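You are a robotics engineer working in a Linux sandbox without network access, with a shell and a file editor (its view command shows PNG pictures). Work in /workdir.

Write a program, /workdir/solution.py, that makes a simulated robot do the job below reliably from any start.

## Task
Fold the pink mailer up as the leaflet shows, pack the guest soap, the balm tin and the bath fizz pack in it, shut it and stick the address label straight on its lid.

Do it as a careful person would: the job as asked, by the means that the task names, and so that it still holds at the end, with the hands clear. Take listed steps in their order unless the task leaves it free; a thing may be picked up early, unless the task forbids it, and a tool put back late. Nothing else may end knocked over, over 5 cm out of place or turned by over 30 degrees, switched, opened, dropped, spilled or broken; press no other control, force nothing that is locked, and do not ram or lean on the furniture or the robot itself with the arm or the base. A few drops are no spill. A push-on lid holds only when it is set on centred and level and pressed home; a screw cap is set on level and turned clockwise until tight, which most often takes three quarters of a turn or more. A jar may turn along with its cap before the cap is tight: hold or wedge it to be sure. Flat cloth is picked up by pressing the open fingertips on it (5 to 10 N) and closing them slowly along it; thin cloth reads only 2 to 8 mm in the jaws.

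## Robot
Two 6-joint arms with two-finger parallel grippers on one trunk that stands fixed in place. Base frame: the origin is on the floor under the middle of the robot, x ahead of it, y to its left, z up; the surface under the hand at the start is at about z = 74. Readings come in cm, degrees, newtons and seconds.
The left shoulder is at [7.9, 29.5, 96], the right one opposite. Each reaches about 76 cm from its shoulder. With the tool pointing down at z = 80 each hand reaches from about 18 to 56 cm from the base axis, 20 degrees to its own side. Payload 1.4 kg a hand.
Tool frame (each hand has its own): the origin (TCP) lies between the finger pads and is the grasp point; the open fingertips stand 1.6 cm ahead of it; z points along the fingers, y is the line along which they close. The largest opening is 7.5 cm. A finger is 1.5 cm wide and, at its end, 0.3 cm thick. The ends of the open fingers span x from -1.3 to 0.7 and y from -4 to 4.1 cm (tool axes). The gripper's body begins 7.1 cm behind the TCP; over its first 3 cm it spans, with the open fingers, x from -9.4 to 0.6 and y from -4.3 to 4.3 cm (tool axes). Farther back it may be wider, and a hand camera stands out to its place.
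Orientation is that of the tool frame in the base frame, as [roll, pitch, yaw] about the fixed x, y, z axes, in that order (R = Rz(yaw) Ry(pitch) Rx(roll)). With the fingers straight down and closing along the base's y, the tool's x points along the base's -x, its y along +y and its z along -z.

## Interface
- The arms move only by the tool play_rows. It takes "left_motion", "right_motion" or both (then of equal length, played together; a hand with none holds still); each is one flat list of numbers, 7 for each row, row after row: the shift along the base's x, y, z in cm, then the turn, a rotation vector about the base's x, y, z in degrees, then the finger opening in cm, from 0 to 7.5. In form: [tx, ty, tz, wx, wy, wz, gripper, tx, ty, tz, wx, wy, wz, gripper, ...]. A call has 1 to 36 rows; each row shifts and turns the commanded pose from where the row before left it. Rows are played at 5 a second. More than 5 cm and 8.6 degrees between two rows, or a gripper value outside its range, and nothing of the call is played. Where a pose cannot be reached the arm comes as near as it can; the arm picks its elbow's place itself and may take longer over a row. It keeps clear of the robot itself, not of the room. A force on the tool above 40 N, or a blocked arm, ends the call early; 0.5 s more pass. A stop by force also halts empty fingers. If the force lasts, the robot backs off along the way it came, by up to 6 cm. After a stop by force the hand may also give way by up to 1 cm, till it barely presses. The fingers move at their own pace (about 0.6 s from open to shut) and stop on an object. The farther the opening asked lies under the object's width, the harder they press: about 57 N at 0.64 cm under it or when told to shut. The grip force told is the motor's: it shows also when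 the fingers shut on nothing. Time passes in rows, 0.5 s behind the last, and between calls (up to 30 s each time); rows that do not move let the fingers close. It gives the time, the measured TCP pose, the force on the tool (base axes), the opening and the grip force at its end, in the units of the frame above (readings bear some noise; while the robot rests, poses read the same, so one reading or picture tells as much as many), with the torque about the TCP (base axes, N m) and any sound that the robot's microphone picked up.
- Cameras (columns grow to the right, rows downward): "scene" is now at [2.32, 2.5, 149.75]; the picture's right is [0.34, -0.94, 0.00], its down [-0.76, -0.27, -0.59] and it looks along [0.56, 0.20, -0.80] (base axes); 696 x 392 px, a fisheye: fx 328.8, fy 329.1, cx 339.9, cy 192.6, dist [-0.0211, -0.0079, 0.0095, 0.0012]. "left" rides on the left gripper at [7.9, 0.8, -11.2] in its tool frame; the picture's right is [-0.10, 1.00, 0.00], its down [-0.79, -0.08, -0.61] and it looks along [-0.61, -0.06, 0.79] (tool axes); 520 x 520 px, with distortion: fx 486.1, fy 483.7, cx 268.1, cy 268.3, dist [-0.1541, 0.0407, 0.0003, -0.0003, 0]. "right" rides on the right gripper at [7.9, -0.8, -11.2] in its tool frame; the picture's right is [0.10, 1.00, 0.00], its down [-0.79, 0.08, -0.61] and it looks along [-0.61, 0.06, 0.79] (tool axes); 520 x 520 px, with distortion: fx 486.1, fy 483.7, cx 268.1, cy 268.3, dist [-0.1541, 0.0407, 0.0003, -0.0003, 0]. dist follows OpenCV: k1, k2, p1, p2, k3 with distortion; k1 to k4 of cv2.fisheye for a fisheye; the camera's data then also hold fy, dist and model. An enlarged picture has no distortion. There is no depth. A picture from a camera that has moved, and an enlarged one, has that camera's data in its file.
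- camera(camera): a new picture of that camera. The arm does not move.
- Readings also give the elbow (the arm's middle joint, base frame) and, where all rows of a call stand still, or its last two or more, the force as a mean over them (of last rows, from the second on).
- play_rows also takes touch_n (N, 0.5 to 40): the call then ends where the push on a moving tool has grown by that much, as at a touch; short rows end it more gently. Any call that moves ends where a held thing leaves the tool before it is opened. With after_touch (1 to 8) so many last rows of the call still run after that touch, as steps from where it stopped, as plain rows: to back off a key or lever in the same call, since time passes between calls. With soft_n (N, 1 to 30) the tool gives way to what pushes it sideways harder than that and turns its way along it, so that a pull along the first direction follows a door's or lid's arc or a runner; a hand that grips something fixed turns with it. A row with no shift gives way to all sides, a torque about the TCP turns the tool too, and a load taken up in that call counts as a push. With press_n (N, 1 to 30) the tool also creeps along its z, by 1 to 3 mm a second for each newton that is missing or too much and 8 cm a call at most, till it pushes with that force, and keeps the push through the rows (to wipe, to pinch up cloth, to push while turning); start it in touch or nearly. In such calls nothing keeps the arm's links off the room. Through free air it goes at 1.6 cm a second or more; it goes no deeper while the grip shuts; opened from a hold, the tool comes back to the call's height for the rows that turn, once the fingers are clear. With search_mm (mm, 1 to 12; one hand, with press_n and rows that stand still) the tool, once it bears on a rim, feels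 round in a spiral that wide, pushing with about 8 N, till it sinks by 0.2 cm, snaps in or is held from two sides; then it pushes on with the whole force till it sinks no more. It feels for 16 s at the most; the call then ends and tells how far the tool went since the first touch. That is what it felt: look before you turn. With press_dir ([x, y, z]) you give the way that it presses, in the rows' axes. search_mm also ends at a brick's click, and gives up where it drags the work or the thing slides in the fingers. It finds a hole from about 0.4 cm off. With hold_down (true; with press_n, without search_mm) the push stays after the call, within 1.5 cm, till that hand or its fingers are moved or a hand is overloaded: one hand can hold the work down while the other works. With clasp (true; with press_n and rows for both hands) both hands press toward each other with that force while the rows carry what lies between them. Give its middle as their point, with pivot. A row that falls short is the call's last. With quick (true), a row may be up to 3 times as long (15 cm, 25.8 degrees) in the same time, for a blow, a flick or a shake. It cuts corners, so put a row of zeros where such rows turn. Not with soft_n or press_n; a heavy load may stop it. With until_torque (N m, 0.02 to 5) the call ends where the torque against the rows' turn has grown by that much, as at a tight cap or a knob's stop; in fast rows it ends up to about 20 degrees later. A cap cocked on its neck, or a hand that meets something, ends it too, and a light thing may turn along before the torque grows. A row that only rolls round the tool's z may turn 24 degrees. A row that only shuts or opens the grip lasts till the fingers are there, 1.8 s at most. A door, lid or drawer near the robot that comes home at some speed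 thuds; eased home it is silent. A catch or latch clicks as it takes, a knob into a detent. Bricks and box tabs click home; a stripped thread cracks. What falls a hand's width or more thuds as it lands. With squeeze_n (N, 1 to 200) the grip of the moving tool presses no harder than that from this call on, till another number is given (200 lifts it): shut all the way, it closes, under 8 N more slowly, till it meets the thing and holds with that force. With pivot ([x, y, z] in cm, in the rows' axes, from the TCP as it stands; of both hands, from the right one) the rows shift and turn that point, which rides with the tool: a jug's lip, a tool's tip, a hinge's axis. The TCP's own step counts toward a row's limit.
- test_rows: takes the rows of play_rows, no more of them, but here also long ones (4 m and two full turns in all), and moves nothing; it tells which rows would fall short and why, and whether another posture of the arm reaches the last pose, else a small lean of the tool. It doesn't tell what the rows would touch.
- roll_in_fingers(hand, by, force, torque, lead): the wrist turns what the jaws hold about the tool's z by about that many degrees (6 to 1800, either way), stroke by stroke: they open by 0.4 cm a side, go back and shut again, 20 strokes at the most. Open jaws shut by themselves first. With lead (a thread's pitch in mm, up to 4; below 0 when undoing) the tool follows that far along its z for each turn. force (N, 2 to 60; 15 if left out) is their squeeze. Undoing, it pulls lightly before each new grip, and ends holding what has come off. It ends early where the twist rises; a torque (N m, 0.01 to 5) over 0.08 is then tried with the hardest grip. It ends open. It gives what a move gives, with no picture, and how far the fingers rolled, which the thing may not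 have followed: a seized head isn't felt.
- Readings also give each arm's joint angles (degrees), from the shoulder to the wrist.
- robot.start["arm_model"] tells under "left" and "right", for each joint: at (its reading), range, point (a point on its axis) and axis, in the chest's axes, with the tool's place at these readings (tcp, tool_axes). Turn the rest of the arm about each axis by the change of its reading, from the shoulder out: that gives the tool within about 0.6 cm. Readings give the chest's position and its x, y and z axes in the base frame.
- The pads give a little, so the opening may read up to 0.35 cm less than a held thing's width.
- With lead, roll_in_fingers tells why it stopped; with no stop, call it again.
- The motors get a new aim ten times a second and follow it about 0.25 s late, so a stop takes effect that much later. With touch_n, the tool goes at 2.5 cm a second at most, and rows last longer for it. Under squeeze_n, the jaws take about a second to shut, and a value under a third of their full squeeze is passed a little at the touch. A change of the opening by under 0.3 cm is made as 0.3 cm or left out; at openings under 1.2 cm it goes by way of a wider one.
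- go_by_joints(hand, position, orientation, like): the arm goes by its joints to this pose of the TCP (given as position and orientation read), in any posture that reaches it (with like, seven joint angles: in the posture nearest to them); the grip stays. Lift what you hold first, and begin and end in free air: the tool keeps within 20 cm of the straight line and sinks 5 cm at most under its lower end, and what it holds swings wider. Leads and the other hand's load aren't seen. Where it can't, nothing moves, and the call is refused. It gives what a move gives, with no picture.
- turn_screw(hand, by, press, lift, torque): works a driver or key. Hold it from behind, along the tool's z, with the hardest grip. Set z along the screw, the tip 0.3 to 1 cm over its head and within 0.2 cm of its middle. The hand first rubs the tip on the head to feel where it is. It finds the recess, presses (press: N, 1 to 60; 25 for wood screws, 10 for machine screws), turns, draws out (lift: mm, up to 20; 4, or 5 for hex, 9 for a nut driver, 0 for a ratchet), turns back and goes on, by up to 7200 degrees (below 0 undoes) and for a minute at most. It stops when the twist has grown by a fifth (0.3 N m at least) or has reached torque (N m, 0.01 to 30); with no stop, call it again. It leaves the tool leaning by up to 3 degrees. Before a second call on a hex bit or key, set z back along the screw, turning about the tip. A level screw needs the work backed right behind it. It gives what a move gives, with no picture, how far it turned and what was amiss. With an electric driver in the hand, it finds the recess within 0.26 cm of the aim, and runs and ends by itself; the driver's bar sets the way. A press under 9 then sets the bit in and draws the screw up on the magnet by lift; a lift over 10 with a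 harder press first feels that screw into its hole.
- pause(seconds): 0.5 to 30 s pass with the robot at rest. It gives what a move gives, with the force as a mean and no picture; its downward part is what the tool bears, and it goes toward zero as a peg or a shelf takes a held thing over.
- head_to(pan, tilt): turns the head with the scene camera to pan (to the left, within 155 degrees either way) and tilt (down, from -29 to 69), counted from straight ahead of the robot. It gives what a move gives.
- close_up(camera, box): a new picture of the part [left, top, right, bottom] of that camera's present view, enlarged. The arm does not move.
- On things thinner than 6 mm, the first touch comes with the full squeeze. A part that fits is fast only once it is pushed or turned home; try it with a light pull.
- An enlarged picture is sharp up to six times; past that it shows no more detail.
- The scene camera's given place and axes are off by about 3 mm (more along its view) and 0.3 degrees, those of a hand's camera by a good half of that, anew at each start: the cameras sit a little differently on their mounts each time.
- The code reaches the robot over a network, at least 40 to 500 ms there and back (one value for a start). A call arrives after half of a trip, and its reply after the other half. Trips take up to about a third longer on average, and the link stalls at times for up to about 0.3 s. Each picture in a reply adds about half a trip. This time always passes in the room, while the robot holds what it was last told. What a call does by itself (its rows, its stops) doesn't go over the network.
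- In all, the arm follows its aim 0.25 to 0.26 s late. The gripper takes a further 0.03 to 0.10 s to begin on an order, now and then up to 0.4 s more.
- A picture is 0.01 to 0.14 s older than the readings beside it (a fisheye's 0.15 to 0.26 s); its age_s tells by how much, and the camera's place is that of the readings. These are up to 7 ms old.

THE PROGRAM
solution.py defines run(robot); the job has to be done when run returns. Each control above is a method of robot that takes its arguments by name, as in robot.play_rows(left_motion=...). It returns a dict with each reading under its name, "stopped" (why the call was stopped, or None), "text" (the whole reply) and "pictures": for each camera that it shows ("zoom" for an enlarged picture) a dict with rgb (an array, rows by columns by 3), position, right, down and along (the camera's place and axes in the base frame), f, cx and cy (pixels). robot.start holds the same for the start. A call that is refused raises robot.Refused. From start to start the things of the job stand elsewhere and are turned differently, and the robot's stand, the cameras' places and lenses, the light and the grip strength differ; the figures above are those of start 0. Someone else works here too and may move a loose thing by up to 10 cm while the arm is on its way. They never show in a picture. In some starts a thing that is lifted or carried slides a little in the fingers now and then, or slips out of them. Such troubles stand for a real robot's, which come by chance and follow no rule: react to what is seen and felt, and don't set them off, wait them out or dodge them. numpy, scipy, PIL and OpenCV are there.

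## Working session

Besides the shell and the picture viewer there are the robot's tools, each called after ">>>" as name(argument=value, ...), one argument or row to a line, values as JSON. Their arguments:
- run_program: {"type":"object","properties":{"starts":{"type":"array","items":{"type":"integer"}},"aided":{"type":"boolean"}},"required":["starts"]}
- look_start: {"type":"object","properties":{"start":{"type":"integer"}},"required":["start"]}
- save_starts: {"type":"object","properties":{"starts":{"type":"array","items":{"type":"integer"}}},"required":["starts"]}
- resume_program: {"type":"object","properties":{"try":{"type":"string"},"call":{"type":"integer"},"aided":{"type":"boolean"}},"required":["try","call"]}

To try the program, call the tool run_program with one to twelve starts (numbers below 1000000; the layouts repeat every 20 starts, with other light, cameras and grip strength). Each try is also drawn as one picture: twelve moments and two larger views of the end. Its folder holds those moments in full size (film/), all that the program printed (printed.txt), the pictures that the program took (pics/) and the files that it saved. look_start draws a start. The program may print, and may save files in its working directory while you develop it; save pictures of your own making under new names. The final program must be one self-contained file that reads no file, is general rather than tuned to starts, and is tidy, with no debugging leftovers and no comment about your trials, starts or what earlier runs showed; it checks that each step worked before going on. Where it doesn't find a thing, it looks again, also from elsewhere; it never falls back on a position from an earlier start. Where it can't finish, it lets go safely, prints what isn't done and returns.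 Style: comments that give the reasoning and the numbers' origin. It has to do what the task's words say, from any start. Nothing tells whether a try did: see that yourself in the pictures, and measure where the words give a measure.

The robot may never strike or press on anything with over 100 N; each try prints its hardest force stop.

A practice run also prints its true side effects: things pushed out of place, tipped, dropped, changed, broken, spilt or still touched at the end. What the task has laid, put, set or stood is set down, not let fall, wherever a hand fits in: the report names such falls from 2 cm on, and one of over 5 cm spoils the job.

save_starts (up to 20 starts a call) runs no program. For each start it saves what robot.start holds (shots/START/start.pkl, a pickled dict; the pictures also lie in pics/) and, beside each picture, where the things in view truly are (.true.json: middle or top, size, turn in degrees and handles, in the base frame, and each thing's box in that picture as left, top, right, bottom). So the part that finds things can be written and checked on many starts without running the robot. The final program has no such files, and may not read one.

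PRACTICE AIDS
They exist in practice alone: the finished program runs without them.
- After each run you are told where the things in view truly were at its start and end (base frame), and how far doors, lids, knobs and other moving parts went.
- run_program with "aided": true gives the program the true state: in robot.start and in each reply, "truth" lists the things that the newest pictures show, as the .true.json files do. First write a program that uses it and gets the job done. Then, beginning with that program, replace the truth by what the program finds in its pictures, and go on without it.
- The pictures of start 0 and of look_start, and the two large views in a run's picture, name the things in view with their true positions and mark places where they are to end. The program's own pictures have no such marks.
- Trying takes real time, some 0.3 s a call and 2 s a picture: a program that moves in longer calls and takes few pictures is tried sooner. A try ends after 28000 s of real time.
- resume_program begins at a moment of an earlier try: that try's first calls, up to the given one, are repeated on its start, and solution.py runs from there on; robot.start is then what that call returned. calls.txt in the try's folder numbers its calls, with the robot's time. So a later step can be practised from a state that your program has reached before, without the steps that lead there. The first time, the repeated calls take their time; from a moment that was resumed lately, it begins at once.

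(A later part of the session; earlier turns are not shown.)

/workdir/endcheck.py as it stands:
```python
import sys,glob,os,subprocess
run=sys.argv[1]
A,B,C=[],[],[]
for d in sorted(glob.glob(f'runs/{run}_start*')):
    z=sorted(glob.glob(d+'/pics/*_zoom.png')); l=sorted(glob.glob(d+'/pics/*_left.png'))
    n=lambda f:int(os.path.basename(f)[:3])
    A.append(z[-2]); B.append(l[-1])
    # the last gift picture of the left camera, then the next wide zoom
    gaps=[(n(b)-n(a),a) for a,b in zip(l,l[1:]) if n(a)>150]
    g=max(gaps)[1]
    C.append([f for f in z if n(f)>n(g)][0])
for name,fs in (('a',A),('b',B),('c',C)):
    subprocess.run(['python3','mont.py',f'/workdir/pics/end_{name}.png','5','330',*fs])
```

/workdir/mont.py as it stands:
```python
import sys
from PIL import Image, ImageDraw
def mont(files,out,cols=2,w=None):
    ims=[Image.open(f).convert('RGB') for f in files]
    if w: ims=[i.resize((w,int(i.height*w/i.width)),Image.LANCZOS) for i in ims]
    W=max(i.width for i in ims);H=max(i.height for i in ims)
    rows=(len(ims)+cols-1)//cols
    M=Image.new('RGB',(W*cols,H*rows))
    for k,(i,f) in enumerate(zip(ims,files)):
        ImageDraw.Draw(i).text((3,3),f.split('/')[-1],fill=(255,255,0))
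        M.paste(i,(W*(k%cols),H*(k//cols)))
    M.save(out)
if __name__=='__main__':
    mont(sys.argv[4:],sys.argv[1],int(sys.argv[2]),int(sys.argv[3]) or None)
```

View /workdir/pics/end_a.png

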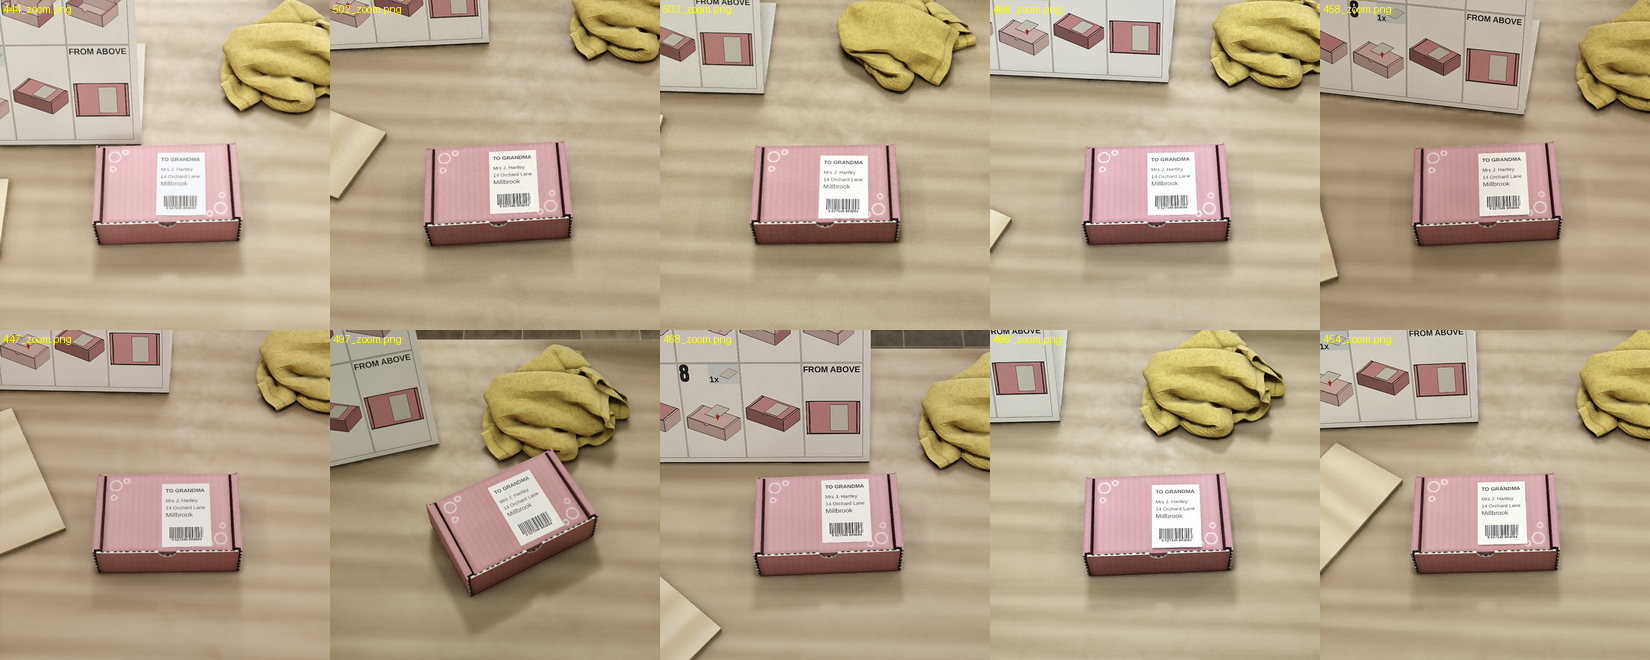

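View /workdir/pics/end_b.png

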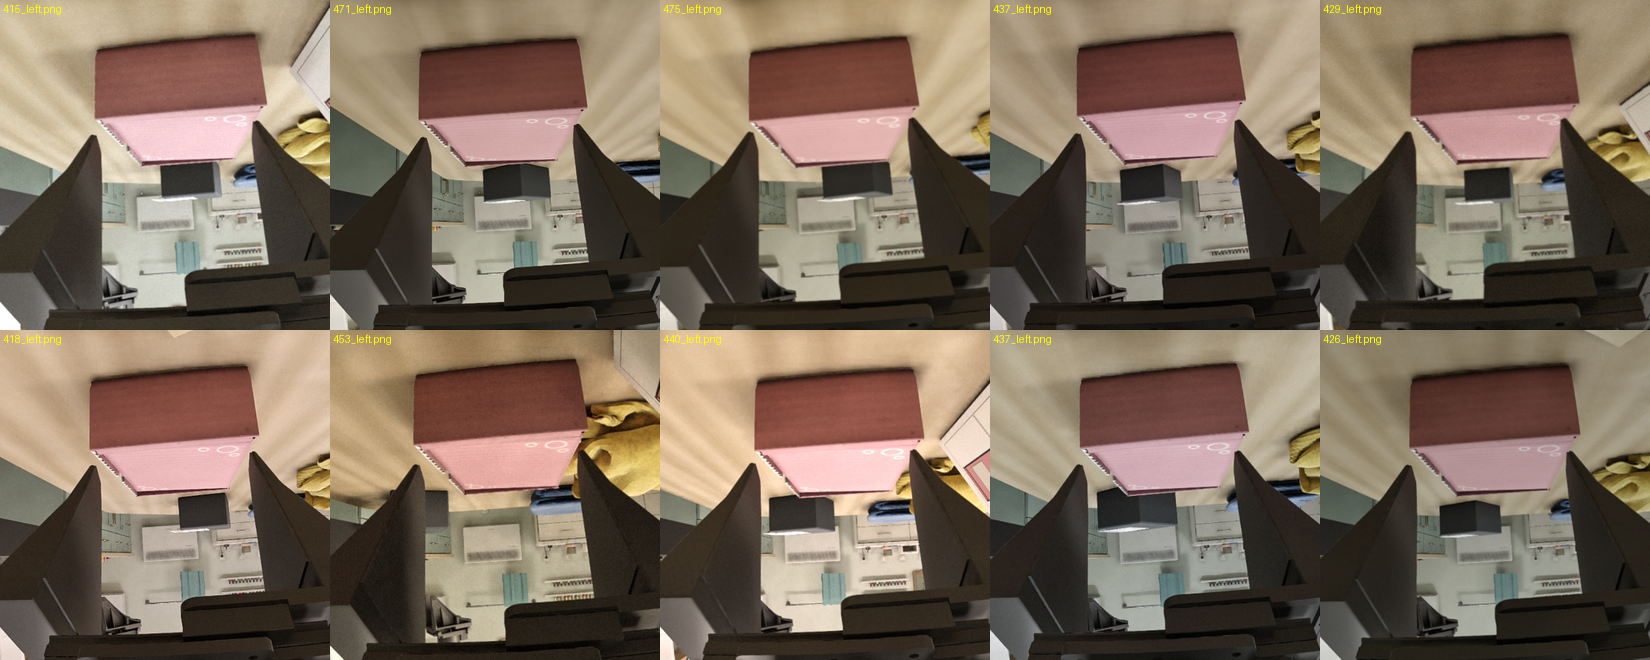

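View /workdir/pics/end_c.png

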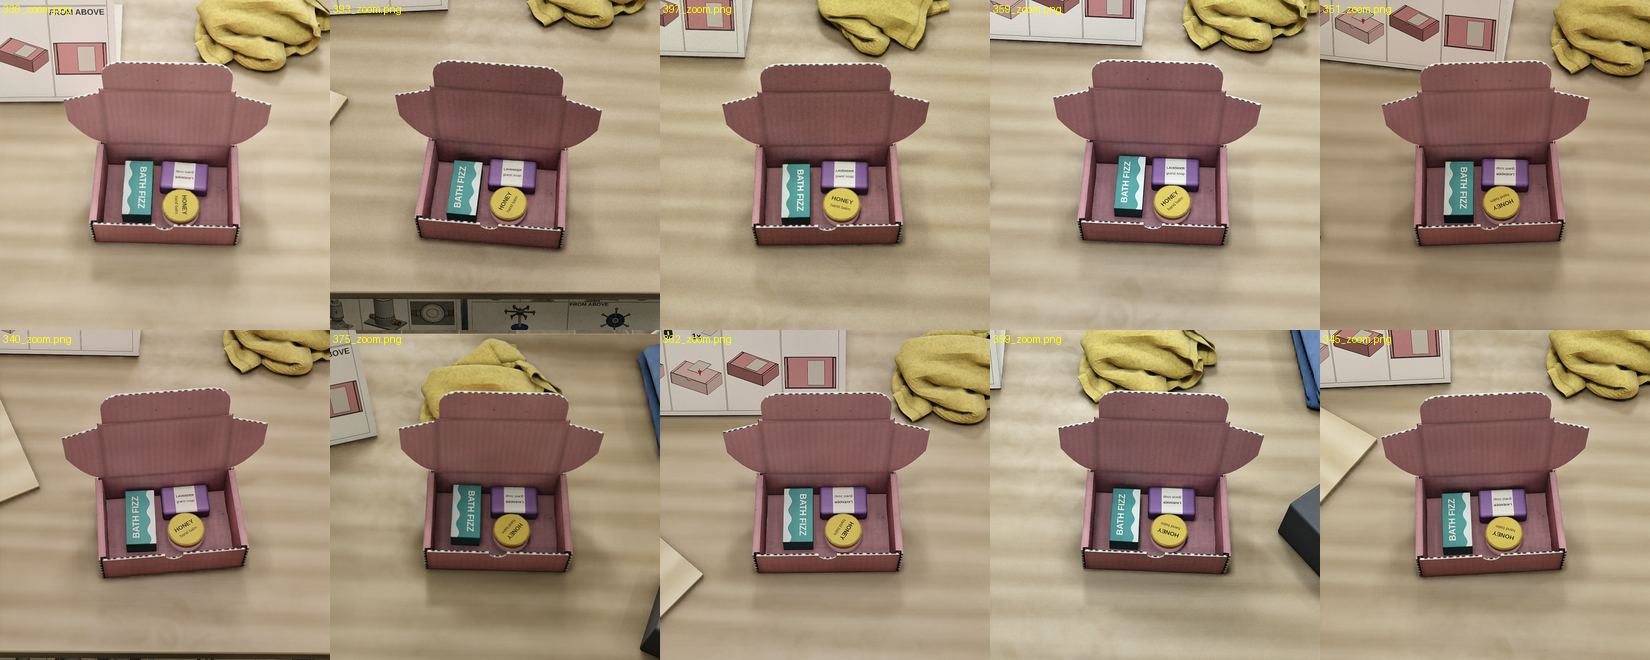

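>>> run_program(
  starts=[110,111,112,113,114,115,116,117,118,119],
)

```text
start 110: the program ran to its end; ended at 848 s after 387 calls; force stops 0; side effects: none; picture: runs/153_start110/film.png
truly, at the start (base frame, cm): pink mailer middle [33.3, 0.8, 74.1], turned -117.0 degrees; guest soap middle [58.3, 33.1, 75.9], turned 93.0 degrees; pink mailer inside top [33.6, 0.6, 74.3], turned -117.0 degrees; balm tin middle [50.5, 32.8, 75.8], turned 93.0 degrees; bath fizz pack middle [42.7, 32.4, 76.0], turned 93.0 degrees; address label middle [38.2, -34.5, 81.5], turned -54.0 degrees; pink mailer right outer wall middle [28.1, -9.5, 74.1], turned to -0.0 degrees (shut 90.0, open 0.0); pink mailer right front ear middle [21.0, -5.3, 74.1], turned to -0.0 degrees (shut 90.0, open 0.0); pink mailer right wall top middle [26.7, -12.2, 74.1], turned to 0.0 degrees (shut 90.0, open 0.0); pink mailer front wall middle [25.9, 4.5, 74.1], turned to 0.0 degrees (shut 90.0, open 0.0); pink mailer right inner wall middle [25.4, -14.8, 74.1], turned to 0.0 degrees (shut 90.0, open 0.0); pink mailer right back ear middle [35.6, -12.7, 74.1], turned to 0.0 degrees (shut 90.0, open 0.0); pink mailer back wall middle [40.7, -3.0, 74.1], turned to -0.0 degrees (shut 90.0, open 0.0); pink mailer left inner wall middle [41.2, 16.3, 74.1], turned to 0.0 degrees (shut 90.0, open 0.0); pink mailer left front ear middle [30.9, 14.2, 74.1], turned to -0.0 degrees (shut 90.0, open 0.0); gift board middle [50.5, 32.8, 74.4], turned 93.0 degrees
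truly, at the end (base frame, cm): pink mailer middle [47.6, 4.0, 74.1], turned -88.0 degrees; address label middle [47.7, 1.9, 79.4], turned -88.0 degrees; label feeder middle [41.2, -32.3, 77.7], turned -54.0 degrees; gift board middle [50.5, 32.8, 74.4], turned 93.0 degrees; pink mailer left front ear middle [44.1, 12.4, 76.7], turned to 89.5 degrees (shut 90.0, open 0.0); pink mailer left wall top middle [47.3, 12.6, 79.5], turned to 82.2 degrees (shut 90.0, open 0.0); pink mailer left outer wall middle [47.3, 12.9, 76.8], turned to 89.5 degrees (shut 90.0, open 0.0)
truly, parts that move: pink mailer right outer wall turns from 90 (shut) to 0 (open) degrees: -0 at the start, -0.8 to 90.5 on the way, 89.5 at the end; pink mailer right front ear turns from 90 (shut) to 0 (open) degrees: -0 at the start, -30.8 to 169.9 on the way, 89.5 at the end; pink mailer right wall top turns from 90 (shut) to 0 (open) degrees: 0 at the start, 0 to 99.2 on the way, 84.3 at the end; pink mailer front wall turns from 90 (shut) to 0 (open) degrees: 0 at the start, 0 to 147.5 on the way, 89.2 at the end; pink mailer right inner wall turns from 90 (shut) to 0 (open) degrees: 0 at the start, 0 to 98.1 on the way, 94.9 at the end; pink mailer right back ear turns from 90 (shut) to 0 (open) degrees: 0 at the start, 0 to 172 on the way, 89.5 at the end; pink mailer back wall turns from 90 (shut) to 0 (open) degrees: -0 at the start, -0 to 91.4 on the way, 91.2 at the end; pink mailer left inner wall turns from 90 (shut) to 0 (open) degrees: 0 at the start, 0 to 99.2 on the way, 97 at the end
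The mailer is folded, packed, shut and labelled.

start 111: the program ran to its end; ended at 900 s after 373 calls; force stops 0; side effects: none; picture: runs/153_start111/film.png
truly, at the start (base frame, cm): pink mailer middle [33.3, 1.5, 74.1], turned -95.0 degrees; guest soap middle [45.3, 34.4, 75.9], turned -127.0 degrees; pink mailer inside top [33.7, 1.5, 74.3], turned -95.0 degrees; balm tin middle [51.6, 29.7, 75.8], turned -127.0 degrees; bath fizz pack middle [57.8, 25.0, 76.0], turned -127.0 degrees; pink mailer right front ear middle [24.2, -8.7, 74.1], turned to -0.0 degrees (shut 90.0, open 0.0); pink mailer front wall middle [25.1, 2.3, 74.1], turned to -0.0 degrees (shut 90.0, open 0.0); pink mailer right outer wall middle [32.3, -9.9, 74.1], turned to -0.0 degrees (shut 90.0, open 0.0); pink mailer right wall top middle [32.1, -12.9, 74.1], turned to 0.0 degrees (shut 90.0, open 0.0); pink mailer right inner wall middle [31.8, -15.8, 74.1], turned to 0.0 degrees (shut 90.0, open 0.0); pink mailer right back ear middle [40.5, -10.1, 74.1], turned to 0.0 degrees (shut 90.0, open 0.0); pink mailer back wall middle [41.6, 0.8, 74.1], turned to -0.0 degrees (shut 90.0, open 0.0); pink mailer left front ear middle [26.2, 13.2, 74.1], turned to -0.0 degrees (shut 90.0, open 0.0); pink mailer left outer wall middle [34.3, 13.0, 74.1], turned to -0.0 degrees (shut 90.0, open 0.0); pink mailer left wall top middle [34.6, 16.0, 74.1], turned to 0.0 degrees (shut 90.0, open 0.0); pink mailer right lid wing middle [49.0, -9.5, 74.1], turned to 0.0 degrees (shut 90.0, open 0.0)
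truly, at the end (base frame, cm): pink mailer middle [49.2, 2.8, 74.1], turned -89.0 degrees; address label middle [49.2, 0.7, 79.5], turned -90.0 degrees; label feeder middle [54.4, -42.2, 77.7], turned -78.0 degrees; gift board middle [51.6, 29.7, 74.4], turned -127.0 degrees
truly, parts that move: pink mailer right front ear turns from 90 (shut) to 0 (open) degrees: -0 at the start, -26.3 to 170 on the way, 89.5 at the end; pink mailer front wall turns from 90 (shut) to 0 (open) degrees: -0 at the start, -0 to 145.7 on the way, 89.3 at the end; pink mailer right outer wall turns from 90 (shut) to 0 (open) degrees: -0 at the start, -0.6 to 90.5 on the way, 89.5 at the end; pink mailer right wall top turns from 90 (shut) to 0 (open) degrees: 0 at the start, 0 to 99.2 on the way, 80.8 at the end; pink mailer right inner wall turns from 90 (shut) to 0 (open) degrees: 0 at the start, 0 to 105.8 on the way, 98.4 at the end; pink mailer right back ear turns from 90 (shut) to 0 (open) degrees: 0 at the start, 0 to 169.6 on the way, 89.5 at the end; pink mailer back wall turns from 90 (shut) to 0 (open) degrees: -0 at the start, -0 to 91.3 on the way, 91.2 at the end; pink mailer left front ear turns from 90 (shut) to 0 (open) degrees: -0 at the start, -23.3 to 168.7 on the way, 89.5 at the end
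The mailer is folded, packed, shut and labelled.

start 112: the program ran to its end; ended at 927 s after 392 calls; force stops 0; side effects: none; picture: runs/153_start112/film.png
truly, at the start (base frame, cm): pink mailer middle [28.5, 4.5, 74.1], turned -94.0 degrees; guest soap middle [41.2, 49.1, 75.9], turned 137.0 degrees; pink mailer inside top [28.9, 4.5, 74.3], turned -94.0 degrees; balm tin middle [35.9, 43.3, 75.8], turned 137.0 degrees; bath fizz pack middle [30.7, 37.6, 76.0], turned 137.0 degrees; address label middle [32.2, -29.0, 81.5], turned -70.0 degrees; pink mailer front wall middle [20.3, 5.0, 74.1], turned to 0.0 degrees (shut 90.0, open 0.0); pink mailer right outer wall middle [27.8, -7.0, 74.1], turned to -0.0 degrees (shut 90.0, open 0.0); pink mailer back wall middle [36.8, 4.0, 74.1], turned to -0.0 degrees (shut 90.0, open 0.0); pink mailer right front ear middle [19.7, -5.9, 74.1], turned to -0.0 degrees (shut 90.0, open 0.0); pink mailer right wall top middle [27.6, -10.0, 74.1], turned to 0.0 degrees (shut 90.0, open 0.0); pink mailer right back ear middle [36.0, -7.0, 74.1], turned to 0.0 degrees (shut 90.0, open 0.0); pink mailer right inner wall middle [27.4, -12.9, 74.1], turned to 0.0 degrees (shut 90.0, open 0.0); pink mailer left outer wall middle [29.3, 16.0, 74.1], turned to -0.0 degrees (shut 90.0, open 0.0); pink mailer left front ear middle [21.1, 16.0, 74.1], turned to -0.0 degrees (shut 90.0, open 0.0); pink mailer left back ear middle [37.4, 14.9, 74.1], turned to 0.0 degrees (shut 90.0, open 0.0)
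truly, at the end (base frame, cm): pink mailer middle [48.9, 2.6, 74.1], turned -91.0 degrees; address label middle [48.2, 0.6, 79.4], turned -92.0 degrees; gift board middle [35.9, 43.3, 74.4], turned 137.0 degrees; label feeder middle [35.8, -27.7, 77.7], turned -69.0 degrees; mailer leaflet middle [66.9, 38.1, 87.3], turned -91.0 degrees
truly, parts that move: pink mailer front wall turns from 90 (shut) to 0 (open) degrees: 0 at the start, 0 to 145.3 on the way, 89.2 at the end; pink mailer right outer wall turns from 90 (shut) to 0 (open) degrees: -0 at the start, -0.5 to 90.5 on the way, 89.5 at the end; pink mailer back wall turns from 90 (shut) to 0 (open) degrees: -0 at the start, -0 to 91.4 on the way, 91.2 at the end; pink mailer right front ear turns from 90 (shut) to 0 (open) degrees: -0 at the start, -22.6 to 172 on the way, 89.5 at the end; pink mailer right wall top turns from 90 (shut) to 0 (open) degrees: 0 at the start, 0 to 99.5 on the way, 80.7 at the end; pink mailer right back ear turns from 90 (shut) to 0 (open) degrees: 0 at the start, 0 to 167.5 on the way, 89.5 at the end; pink mailer right inner wall turns from 90 (shut) to 0 (open) degrees: 0 at the start, 0 to 100.4 on the way, 98.4 at the end; pink mailer left outer wall turns from 90 (shut) to 0 (open) degrees: -0 at the start, -0.8 to 90.5 on the way, 89.5 at the end
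The mailer is folded, packed, shut and labelled.

start 113: the program ran to its end; ended at 907 s after 421 calls; force stops 0; side effects: none; picture: runs/153_start113/film.png
truly, at the start (base frame, cm): pink mailer middle [45.2, -1.7, 74.1], turned -135.0 degrees; guest soap middle [36.7, 27.9, 75.9], turned -78.0 degrees; pink mailer inside top [45.5, -2.0, 74.3], turned -135.0 degrees; balm tin middle [44.3, 29.5, 75.8], turned -78.0 degrees; bath fizz pack middle [51.9, 31.2, 76.0], turned -78.0 degrees; address label middle [44.4, -39.2, 81.5], turned -105.0 degrees; label feeder middle [48.1, -40.2, 77.7], turned -105.0 degrees; gift board middle [44.3, 29.5, 74.4], turned -78.0 degrees; pink mailer right inner wall middle [32.9, -14.0, 74.1], turned to 0.0 degrees (shut 90.0, open 0.0); pink mailer right back ear middle [43.3, -15.2, 74.1], turned to 0.0 degrees (shut 90.0, open 0.0); pink mailer right lid wing middle [50.2, -20.2, 74.1], turned to 0.0 degrees (shut 90.0, open 0.0); pink mailer right wall top middle [35.0, -12.0, 74.1], turned to 0.0 degrees (shut 90.0, open 0.0); pink mailer right outer wall middle [37.1, -9.8, 74.1], turned to -0.0 degrees (shut 90.0, open 0.0)
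truly, at the end (base frame, cm): pink mailer middle [47.4, 4.3, 74.1], turned -87.0 degrees; address label middle [47.5, 2.5, 79.4], turned -86.0 degrees; label feeder middle [48.1, -40.2, 77.7], turned -105.0 degrees; gift board middle [44.3, 29.6, 74.4], turned -78.0 degrees; pink mailer left front ear middle [43.7, 12.6, 76.7], turned to 89.5 degrees (shut 90.0, open 0.0); pink mailer left wall top middle [46.9, 12.8, 79.5], turned to 84.4 degrees (shut 90.0, open 0.0)
truly, parts that move: pink mailer right inner wall turns from 90 (shut) to 0 (open) degrees: 0 at the start, 0 to 102.8 on the way, 98.1 at the end; pink mailer right back ear turns from 90 (shut) to 0 (open) degrees: 0 at the start, 0 to 170.5 on the way, 89.5 at the end; pink mailer right lid wing turns from 90 (shut) to 0 (open) degrees: 0 at the start, 0 to 145 on the way, 88.8 at the end; pink mailer right wall top turns from 90 (shut) to 0 (open) degrees: 0 at the start, -0.1 to 99.2 on the way, 81.1 at the end; pink mailer right outer wall turns from 90 (shut) to 0 (open) degrees: -0 at the start, -0.6 to 90.5 on the way, 89.5 at the end; pink mailer right front ear turns from 90 (shut) to 0 (open) degrees: -0 at the start, -26.9 to 166.9 on the way, 89.5 at the end; pink mailer front wall turns from 90 (shut) to 0 (open) degrees: 0 at the start, 0 to 145.9 on the way, 89.2 at the end; pink mailer back wall turns from 90 (shut) to 0 (open) degrees: -0 at the start, -0 to 91.3 on the way, 91.3 at the end
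The mailer is folded, packed, shut and labelled.

start 114: the program ran to its end; ended at 1062 s after 429 calls; force stops 0; side effects: none; picture: runs/153_start114/film.png
truly, at the start (base frame, cm): pink mailer middle [32.1, -3.3, 74.1], turned -94.0 degrees; guest soap middle [59.0, 26.4, 75.9], turned 124.0 degrees; pink mailer inside top [32.5, -3.3, 74.3], turned -94.0 degrees; balm tin middle [52.5, 22.0, 75.8], turned 124.0 degrees; bath fizz pack middle [46.0, 17.6, 76.0], turned 124.0 degrees; address label middle [44.8, -42.7, 81.5], turned -93.0 degrees; pink mailer right outer wall middle [31.2, -14.8, 74.1], turned to -0.0 degrees (shut 90.0, open 0.0); pink mailer right wall top middle [31.0, -17.8, 74.1], turned to 0.0 degrees (shut 90.0, open 0.0); pink mailer right inner wall middle [30.7, -20.7, 74.1], turned to 0.0 degrees (shut 90.0, open 0.0); pink mailer right front ear middle [23.1, -13.6, 74.1], turned to -0.0 degrees (shut 90.0, open 0.0); pink mailer right back ear middle [39.4, -14.9, 74.1], turned to 0.0 degrees (shut 90.0, open 0.0); pink mailer front wall middle [23.9, -2.7, 74.1], turned to 0.0 degrees (shut 90.0, open 0.0); pink mailer back wall middle [40.4, -4.0, 74.1], turned to -0.0 degrees (shut 90.0, open 0.0); pink mailer right lid wing middle [47.9, -14.2, 74.1], turned to 0.0 degrees (shut 90.0, open 0.0); pink mailer lid middle [48.5, -4.6, 74.1], turned to -0.0 degrees (shut 90.0, open 0.0); pink mailer left outer wall middle [33.0, 8.2, 74.1], turned to -0.0 degrees (shut 90.0, open 0.0)
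truly, at the end (base frame, cm): pink mailer middle [47.6, -0.5, 74.1], turned -89.0 degrees; address label middle [47.3, -2.6, 79.4], turned -90.0 degrees; label feeder middle [48.6, -42.8, 77.7], turned -93.0 degrees; gift board middle [52.5, 22.0, 74.4], turned 124.0 degrees
truly, parts that move: pink mailer right outer wall turns from 90 (shut) to 0 (open) degrees: -0 at the start, -0.8 to 90.5 on the way, 89.5 at the end; pink mailer right wall top turns from 90 (shut) to 0 (open) degrees: 0 at the start, -0.2 to 99.4 on the way, 81.1 at the end; pink mailer right inner wall turns from 90 (shut) to 0 (open) degrees: 0 at the start, -0.1 to 106.7 on the way, 98 at the end; pink mailer right front ear turns from 90 (shut) to 0 (open) degrees: -0 at the start, -20.1 to 170.7 on the way, 89.5 at the end; pink mailer right back ear turns from 90 (shut) to 0 (open) degrees: 0 at the start, 0 to 169.2 on the way, 89.5 at the end; pink mailer front wall turns from 90 (shut) to 0 (open) degrees: 0 at the start, 0 to 143.5 on the way, 89.3 at the end; pink mailer back wall turns from 90 (shut) to 0 (open) degrees: -0 at the start, -0 to 91.2 on the way, 91.2 at the end; pink mailer right lid wing turns from 90 (shut) to 0 (open) degrees: 0 at the start, 0 to 145.6 on the way, 88.8 at the end
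Mishap while trying to roll the left wall: the tabs did not click.
The mailer is folded, packed, shut and labelled.

start 115: the program ran to its end; ended at 852 s after 385 calls; force stops 0; side effects: none; picture: runs/153_start115/film.png
truly, at the start (base frame, cm): pink mailer middle [36.5, 9.6, 74.1], turned -104.0 degrees; guest soap middle [56.2, 47.4, 75.9], turned 117.0 degrees; pink mailer inside top [36.9, 9.5, 74.3], turned -104.0 degrees; balm tin middle [49.3, 43.9, 75.8], turned 117.0 degrees; bath fizz pack middle [42.3, 40.4, 76.0], turned 117.0 degrees; address label middle [48.4, -28.3, 81.5], turned -63.0 degrees; pink mailer right front ear middle [25.9, 0.9, 74.1], turned to -0.0 degrees (shut 90.0, open 0.0); pink mailer right wall top middle [32.9, -4.5, 74.1], turned to 0.0 degrees (shut 90.0, open 0.0); pink mailer right outer wall middle [33.7, -1.6, 74.1], turned to -0.0 degrees (shut 90.0, open 0.0); pink mailer right inner wall middle [32.2, -7.3, 74.1], turned to 0.0 degrees (shut 90.0, open 0.0); pink mailer left inner wall middle [40.7, 26.4, 74.1], turned to 0.0 degrees (shut 90.0, open 0.0); pink mailer left wall top middle [40.0, 23.6, 74.1], turned to 0.0 degrees (shut 90.0, open 0.0); pink mailer left front ear middle [31.2, 22.2, 74.1], turned to -0.0 degrees (shut 90.0, open 0.0); pink mailer front wall middle [28.5, 11.6, 74.1], turned to 0.0 degrees (shut 90.0, open 0.0); pink mailer left outer wall middle [39.3, 20.7, 74.1], turned to -0.0 degrees (shut 90.0, open 0.0); pink mailer right back ear middle [41.7, -3.1, 74.1], turned to 0.0 degrees (shut 90.0, open 0.0)
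truly, at the end (base frame, cm): pink mailer middle [46.8, 3.2, 74.1], turned -89.0 degrees; address label middle [46.6, 1.2, 79.4], turned -89.0 degrees; gift board middle [49.3, 43.9, 74.4], turned 117.0 degrees; label feeder middle [51.8, -26.5, 77.7], turned -63.0 degrees; pink mailer left front ear middle [43.5, 11.7, 76.7], turned to 89.5 degrees (shut 90.0, open 0.0); pink mailer left wall top middle [46.7, 11.7, 79.5], turned to 81.0 degrees (shut 90.0, open 0.0)
truly, parts that move: pink mailer right front ear turns from 90 (shut) to 0 (open) degrees: -0 at the start, -26.7 to 165 on the way, 89.5 at the end; pink mailer right wall top turns from 90 (shut) to 0 (open) degrees: 0 at the start, -1.3 to 98.7 on the way, 82.5 at the end; pink mailer right outer wall turns from 90 (shut) to 0 (open) degrees: -0 at the start, -1.2 to 90.5 on the way, 89.5 at the end; pink mailer right inner wall turns from 90 (shut) to 0 (open) degrees: 0 at the start, -1.1 to 108.2 on the way, 96.6 at the end; pink mailer left inner wall turns from 90 (shut) to 0 (open) degrees: 0 at the start, 0 to 100.1 on the way, 98.1 at the end; pink mailer left wall top turns from 90 (shut) to 0 (open) degrees: 0 at the start, 0 to 99.2 on the way, 81 at the end; pink mailer left front ear turns from 90 (shut) to 0 (open) degrees: -0 at the start, -25.6 to 168.3 on the way, 89.5 at the end; pink mailer front wall turns from 90 (shut) to 0 (open) degrees: 0 at the start, 0 to 145.8 on the way, 89.3 at the end
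The mailer is folded, packed, shut and labelled.

start 116: the program ran to its end; ended at 860 s after 402 calls; force stops 0; side effects: none; picture: runs/153_start116/film.png
truly, at the start (base frame, cm): pink mailer middle [28.2, -8.1, 74.1], turned -84.0 degrees; guest soap middle [35.2, 32.8, 75.9], turned -104.0 degrees; pink mailer inside top [28.6, -8.0, 74.3], turned -84.0 degrees; balm tin middle [42.7, 30.9, 75.8], turned -104.0 degrees; bath fizz pack middle [50.3, 28.9, 76.0], turned -104.0 degrees; address label middle [28.2, -41.9, 81.5], turned -64.0 degrees; pink mailer right outer wall middle [29.5, -19.5, 74.1], turned to -0.0 degrees (shut 90.0, open 0.0); pink mailer back wall middle [36.5, -7.2, 74.1], turned to -0.0 degrees (shut 90.0, open 0.0); pink mailer right back ear middle [37.6, -18.1, 74.1], turned to 0.0 degrees (shut 90.0, open 0.0); pink mailer right wall top middle [29.9, -22.5, 74.1], turned to 0.0 degrees (shut 90.0, open 0.0); pink mailer front wall middle [20.0, -9.0, 74.1], turned to 0.0 degrees (shut 90.0, open 0.0); pink mailer right front ear middle [21.3, -19.9, 74.1], turned to -0.0 degrees (shut 90.0, open 0.0); pink mailer right inner wall middle [30.2, -25.4, 74.1], turned to 0.0 degrees (shut 90.0, open 0.0); pink mailer lid middle [44.6, -6.2, 74.1], turned to -0.0 degrees (shut 90.0, open 0.0); pink mailer right lid wing middle [45.8, -15.8, 74.1], turned to 0.0 degrees (shut 90.0, open 0.0); pink mailer left outer wall middle [26.9, 3.3, 74.1], turned to -0.0 degrees (shut 90.0, open 0.0)
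truly, at the end (base frame, cm): pink mailer middle [47.2, 3.2, 74.1], turned -89.0 degrees; address label middle [47.2, 0.7, 79.4], turned -89.0 degrees; label feeder middle [31.6, -40.2, 77.7], turned -64.0 degrees; gift board middle [42.7, 30.9, 74.4], turned -104.0 degrees; pink mailer left front ear middle [43.9, 11.7, 76.7], turned to 89.5 degrees (shut 90.0, open 0.0); pink mailer left wall top middle [47.1, 11.7, 79.5], turned to 82.6 degrees (shut 90.0, open 0.0)
truly, parts that move: pink mailer right outer wall turns from 90 (shut) to 0 (open) degrees: -0 at the start, -0.5 to 90.5 on the way, 89.5 at the end; pink mailer back wall turns from 90 (shut) to 0 (open) degrees: -0 at the start, -0 to 91.4 on the way, 91.2 at the end; pink mailer right back ear turns from 90 (shut) to 0 (open) degrees: 0 at the start, 0 to 168.4 on the way, 89.5 at the end; pink mailer right wall top turns from 90 (shut) to 0 (open) degrees: 0 at the start, 0 to 99.3 on the way, 83.3 at the end; pink mailer front wall turns from 90 (shut) to 0 (open) degrees: 0 at the start, 0 to 144.8 on the way, 89.2 at the end; pink mailer right front ear turns from 90 (shut) to 0 (open) degrees: -0 at the start, -23.8 to 171.4 on the way, 89.5 at the end; pink mailer right inner wall turns from 90 (shut) to 0 (open) degrees: 0 at the start, 0 to 101.7 on the way, 95.8 at the end; pink mailer lid turns from 90 (shut) to 0 (open) degrees: -0 at the start, -5 to 91.2 on the way, 91.2 at the end
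The mailer is folded, packed, shut and labelled.

start 117: the program ran to its end; ended at 804 s after 407 calls; force stops 0; side effects: none; picture: runs/153_start117/film.png
truly, at the start (base frame, cm): pink mailer middle [35.5, -3.0, 74.1], turned -102.0 degrees; guest soap middle [37.2, 29.3, 75.9], turned -81.0 degrees; pink mailer inside top [35.8, -3.1, 74.3], turned -102.0 degrees; balm tin middle [44.9, 30.6, 75.8], turned -81.0 degrees; bath fizz pack middle [52.6, 31.9, 76.0], turned -81.0 degrees; address label middle [41.2, -44.2, 81.5], turned -120.0 degrees; pink mailer right outer wall middle [33.1, -14.3, 74.1], turned to -0.0 degrees (shut 90.0, open 0.0); pink mailer right front ear middle [25.2, -12.1, 74.1], turned to -0.0 degrees (shut 90.0, open 0.0); pink mailer right wall top middle [32.5, -17.2, 74.1], turned to 0.0 degrees (shut 90.0, open 0.0); pink mailer front wall middle [27.4, -1.3, 74.1], turned to 0.0 degrees (shut 90.0, open 0.0); pink mailer right inner wall middle [31.9, -20.1, 74.1], turned to 0.0 degrees (shut 90.0, open 0.0); pink mailer right back ear middle [41.2, -15.4, 74.1], turned to 0.0 degrees (shut 90.0, open 0.0); pink mailer back wall middle [43.6, -4.7, 74.1], turned to -0.0 degrees (shut 90.0, open 0.0); pink mailer left inner wall middle [39.0, 14.0, 74.1], turned to 0.0 degrees (shut 90.0, open 0.0); pink mailer left wall top middle [38.4, 11.2, 74.1], turned to 0.0 degrees (shut 90.0, open 0.0); pink mailer left front ear middle [29.7, 9.4, 74.1], turned to -0.0 degrees (shut 90.0, open 0.0)
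truly, at the end (base frame, cm): pink mailer middle [47.1, 3.2, 74.1], turned -88.0 degrees; address label middle [47.2, 1.2, 79.4], turned -90.0 degrees; label feeder middle [44.5, -46.1, 77.7], turned -120.0 degrees; gift board middle [45.3, 30.6, 74.4], turned -81.0 degrees; pink mailer left wall top middle [46.9, 11.7, 79.5], turned to 82.7 degrees (shut 90.0, open 0.0)
truly, parts that move: pink mailer right outer wall turns from 90 (shut) to 0 (open) degrees: -0 at the start, -1.2 to 90.4 on the way, 89.5 at the end; pink mailer right front ear turns from 90 (shut) to 0 (open) degrees: -0 at the start, -25.4 to 169.9 on the way, 89.5 at the end; pink mailer right wall top turns from 90 (shut) to 0 (open) degrees: 0 at the start, -0.1 to 95.1 on the way, 81 at the end; pink mailer front wall turns from 90 (shut) to 0 (open) degrees: 0 at the start, 0 to 145.4 on the way, 89.1 at the end; pink mailer right inner wall turns from 90 (shut) to 0 (open) degrees: 0 at the start, 0 to 110.2 on the way, 98.1 at the end; pink mailer right back ear turns from 90 (shut) to 0 (open) degrees: 0 at the start, 0 to 163 on the way, 89.5 at the end; pink mailer back wall turns from 90 (shut) to 0 (open) degrees: -0 at the start, -0 to 91.4 on the way, 91.3 at the end; pink mailer left inner wall turns from 90 (shut) to 0 (open) degrees: 0 at the start, -0.2 to 97.9 on the way, 96.5 at the end
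The mailer is folded, packed, shut and labelled.

start 118: the program ran to its end; ended at 862 s after 399 calls; force stops 0; side effects: none; picture: runs/153_start118/film.png
truly, at the start (base frame, cm): pink mailer middle [32.5, -9.6, 74.1], turned -64.0 degrees; guest soap middle [35.2, 19.8, 75.9], turned -41.0 degrees; pink mailer inside top [32.8, -9.5, 74.3], turned -64.0 degrees; balm tin middle [40.3, 25.7, 75.8], turned -41.0 degrees; bath fizz pack middle [45.4, 31.6, 76.0], turned -41.0 degrees; address label middle [42.5, -37.9, 81.5], turned -119.0 degrees; gift board middle [40.3, 25.7, 74.4], turned -41.0 degrees; pink mailer front wall middle [25.1, -13.3, 74.1], turned to 0.0 degrees (shut 90.0, open 0.0); pink mailer back wall middle [39.9, -5.9, 74.1], turned to -0.0 degrees (shut 90.0, open 0.0); pink mailer left outer wall middle [27.4, 0.7, 74.1], turned to -0.0 degrees (shut 90.0, open 0.0); pink mailer right outer wall middle [37.6, -19.9, 74.1], turned to -0.0 degrees (shut 90.0, open 0.0); pink mailer left front ear middle [20.3, -3.5, 74.1], turned to -0.0 degrees (shut 90.0, open 0.0); pink mailer left back ear middle [34.9, 3.8, 74.1], turned to 0.0 degrees (shut 90.0, open 0.0); pink mailer left wall top middle [26.0, 3.3, 74.1], turned to 0.0 degrees (shut 90.0, open 0.0); pink mailer right front ear middle [30.0, -23.1, 74.1], turned to -0.0 degrees (shut 90.0, open 0.0); pink mailer left lid wing middle [43.0, 6.3, 74.1], turned to 0.0 degrees (shut 90.0, open 0.0)
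truly, at the end (base frame, cm): pink mailer middle [47.8, 3.8, 74.1], turned -88.0 degrees; address label middle [48.1, 1.6, 79.4], turned -89.0 degrees; label feeder middle [45.8, -39.8, 77.7], turned -119.0 degrees; gift board middle [40.3, 25.7, 74.4], turned -41.0 degrees; pink mailer left front ear middle [44.3, 12.2, 76.7], turned to 89.5 degrees (shut 90.0, open 0.0)
truly, parts that move: pink mailer front wall turns from 90 (shut) to 0 (open) degrees: 0 at the start, 0 to 147.3 on the way, 89.2 at the end; pink mailer back wall turns from 90 (shut) to 0 (open) degrees: -0 at the start, -0 to 91.3 on the way, 91.3 at the end; pink mailer left outer wall turns from 90 (shut) to 0 (open) degrees: -0 at the start, -0.9 to 90.5 on the way, 89.5 at the end; pink mailer right outer wall turns from 90 (shut) to 0 (open) degrees: -0 at the start, -0 to 90.5 on the way, 89.5 at the end; pink mailer left front ear turns from 90 (shut) to 0 (open) degrees: -0 at the start, -26.4 to 170.1 on the way, 89.5 at the end; pink mailer left back ear turns from 90 (shut) to 0 (open) degrees: 0 at the start, 0 to 172 on the way, 89.5 at the end; pink mailer left wall top turns from 90 (shut) to 0 (open) degrees: 0 at the start, 0 to 98.7 on the way, 83.2 at the end; pink mailer right front ear turns from 90 (shut) to 0 (open) degrees: -0 at the start, -29.9 to 167.1 on the way, 89.5 at the end
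The mailer is folded, packed, shut and labelled.

start 119: the program ran to its end; ended at 930 s after 407 calls; force stops 0; side effects: none; picture: runs/153_start119/film.png
truly, at the start (base frame, cm): pink mailer middle [41.0, -3.1, 74.1], turned -110.0 degrees; guest soap middle [62.8, 35.9, 75.9], turned 119.0 degrees; pink mailer inside top [41.4, -3.2, 74.3], turned -110.0 degrees; balm tin middle [55.9, 32.2, 75.8], turned 119.0 degrees; bath fizz pack middle [49.1, 28.4, 76.0], turned 119.0 degrees; address label middle [44.6, -40.4, 81.5], turned -69.0 degrees; label feeder middle [48.2, -39.1, 77.7], turned -69.0 degrees; pink mailer right inner wall middle [35.1, -19.4, 74.1], turned to 0.0 degrees (shut 90.0, open 0.0); pink mailer right wall top middle [36.1, -16.7, 74.1], turned to 0.0 degrees (shut 90.0, open 0.0); pink mailer right outer wall middle [37.1, -13.9, 74.1], turned to -0.0 degrees (shut 90.0, open 0.0); pink mailer right back ear middle [44.9, -16.2, 74.1], turned to 0.0 degrees (shut 90.0, open 0.0); pink mailer right front ear middle [29.6, -10.6, 74.1], turned to -0.0 degrees (shut 90.0, open 0.0); gift board middle [55.9, 32.2, 74.4], turned 119.0 degrees; pink mailer right lid wing middle [53.3, -17.7, 74.1], turned to 0.0 degrees (shut 90.0, open 0.0)
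truly, at the end (base frame, cm): pink mailer middle [46.4, 3.6, 74.1], turned -89.0 degrees; address label middle [46.0, 1.3, 79.4], turned -89.0 degrees; label feeder middle [48.2, -39.1, 77.7], turned -69.0 degrees; gift board middle [55.9, 32.2, 74.4], turned 119.0 degrees; pink mailer left front ear middle [43.1, 12.1, 76.7], turned to 89.5 degrees (shut 90.0, open 0.0); pink mailer left wall top middle [46.3, 12.1, 79.5], turned to 81.2 degrees (shut 90.0, open 0.0)
truly, parts that move: pink mailer right inner wall turns from 90 (shut) to 0 (open) degrees: 0 at the start, -0.5 to 110.3 on the way, 97.9 at the end; pink mailer right wall top turns from 90 (shut) to 0 (open) degrees: 0 at the start, -0.6 to 99 on the way, 81.2 at the end; pink mailer right outer wall turns from 90 (shut) to 0 (open) degrees: -0 at the start, -1.3 to 90.5 on the way, 89.5 at the end; pink mailer right back ear turns from 90 (shut) to 0 (open) degrees: 0 at the start, 0 to 170.9 on the way, 89.5 at the end; pink mailer right front ear turns from 90 (shut) to 0 (open) degrees: -0 at the start, -28.5 to 170.8 on the way, 89.5 at the end; pink mailer right lid wing turns from 90 (shut) to 0 (open) degrees: 0 at the start, 0 to 144.8 on the way, 88.8 at the end; pink mailer left front ear turns from 90 (shut) to 0 (open) degrees: -0 at the start, -28.5 to 171.2 on the way, 89.5 at the end; pink mailer front wall turns from 90 (shut) to 0 (open) degrees: 0 at the start, 0 to 147 on the way, 89.2 at the end
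Mishap while trying to pack the guest soap: a move ended early: stopped in row 1 (left hand): the held thing left the tool; the commanded pose is now the measured one.
The mailer is folded, packed, shut and labelled.
```

```bash
cd /workdir; python3 endcheck.py 153; grep -n -i "left the tool\|thud" runs/153_start119/calls.txt | cut -c1-300 | head; ls runs/153_start119/pics | grep png | awk -F_ '$1>270 && $1<360' | tr '\n' ' '
```

```text
285_zoom.png 288_zoom.png 289_zoom.png 291_left.png 303_zoom.png 304_zoom.png 306_left.png 313_zoom.png 314_left.png 318_zoom.png 319_zoom.png 320_zoom.png 322_left.png 329_zoom.png 330_left.png 334_zoom.png 335_zoom.png 336_zoom.png 338_left.png 344_zoom.png 345_left.png 350_zoom.png 351_zoom.png 353_zoom.png 357_zoom.png 359_zoom.png 
```

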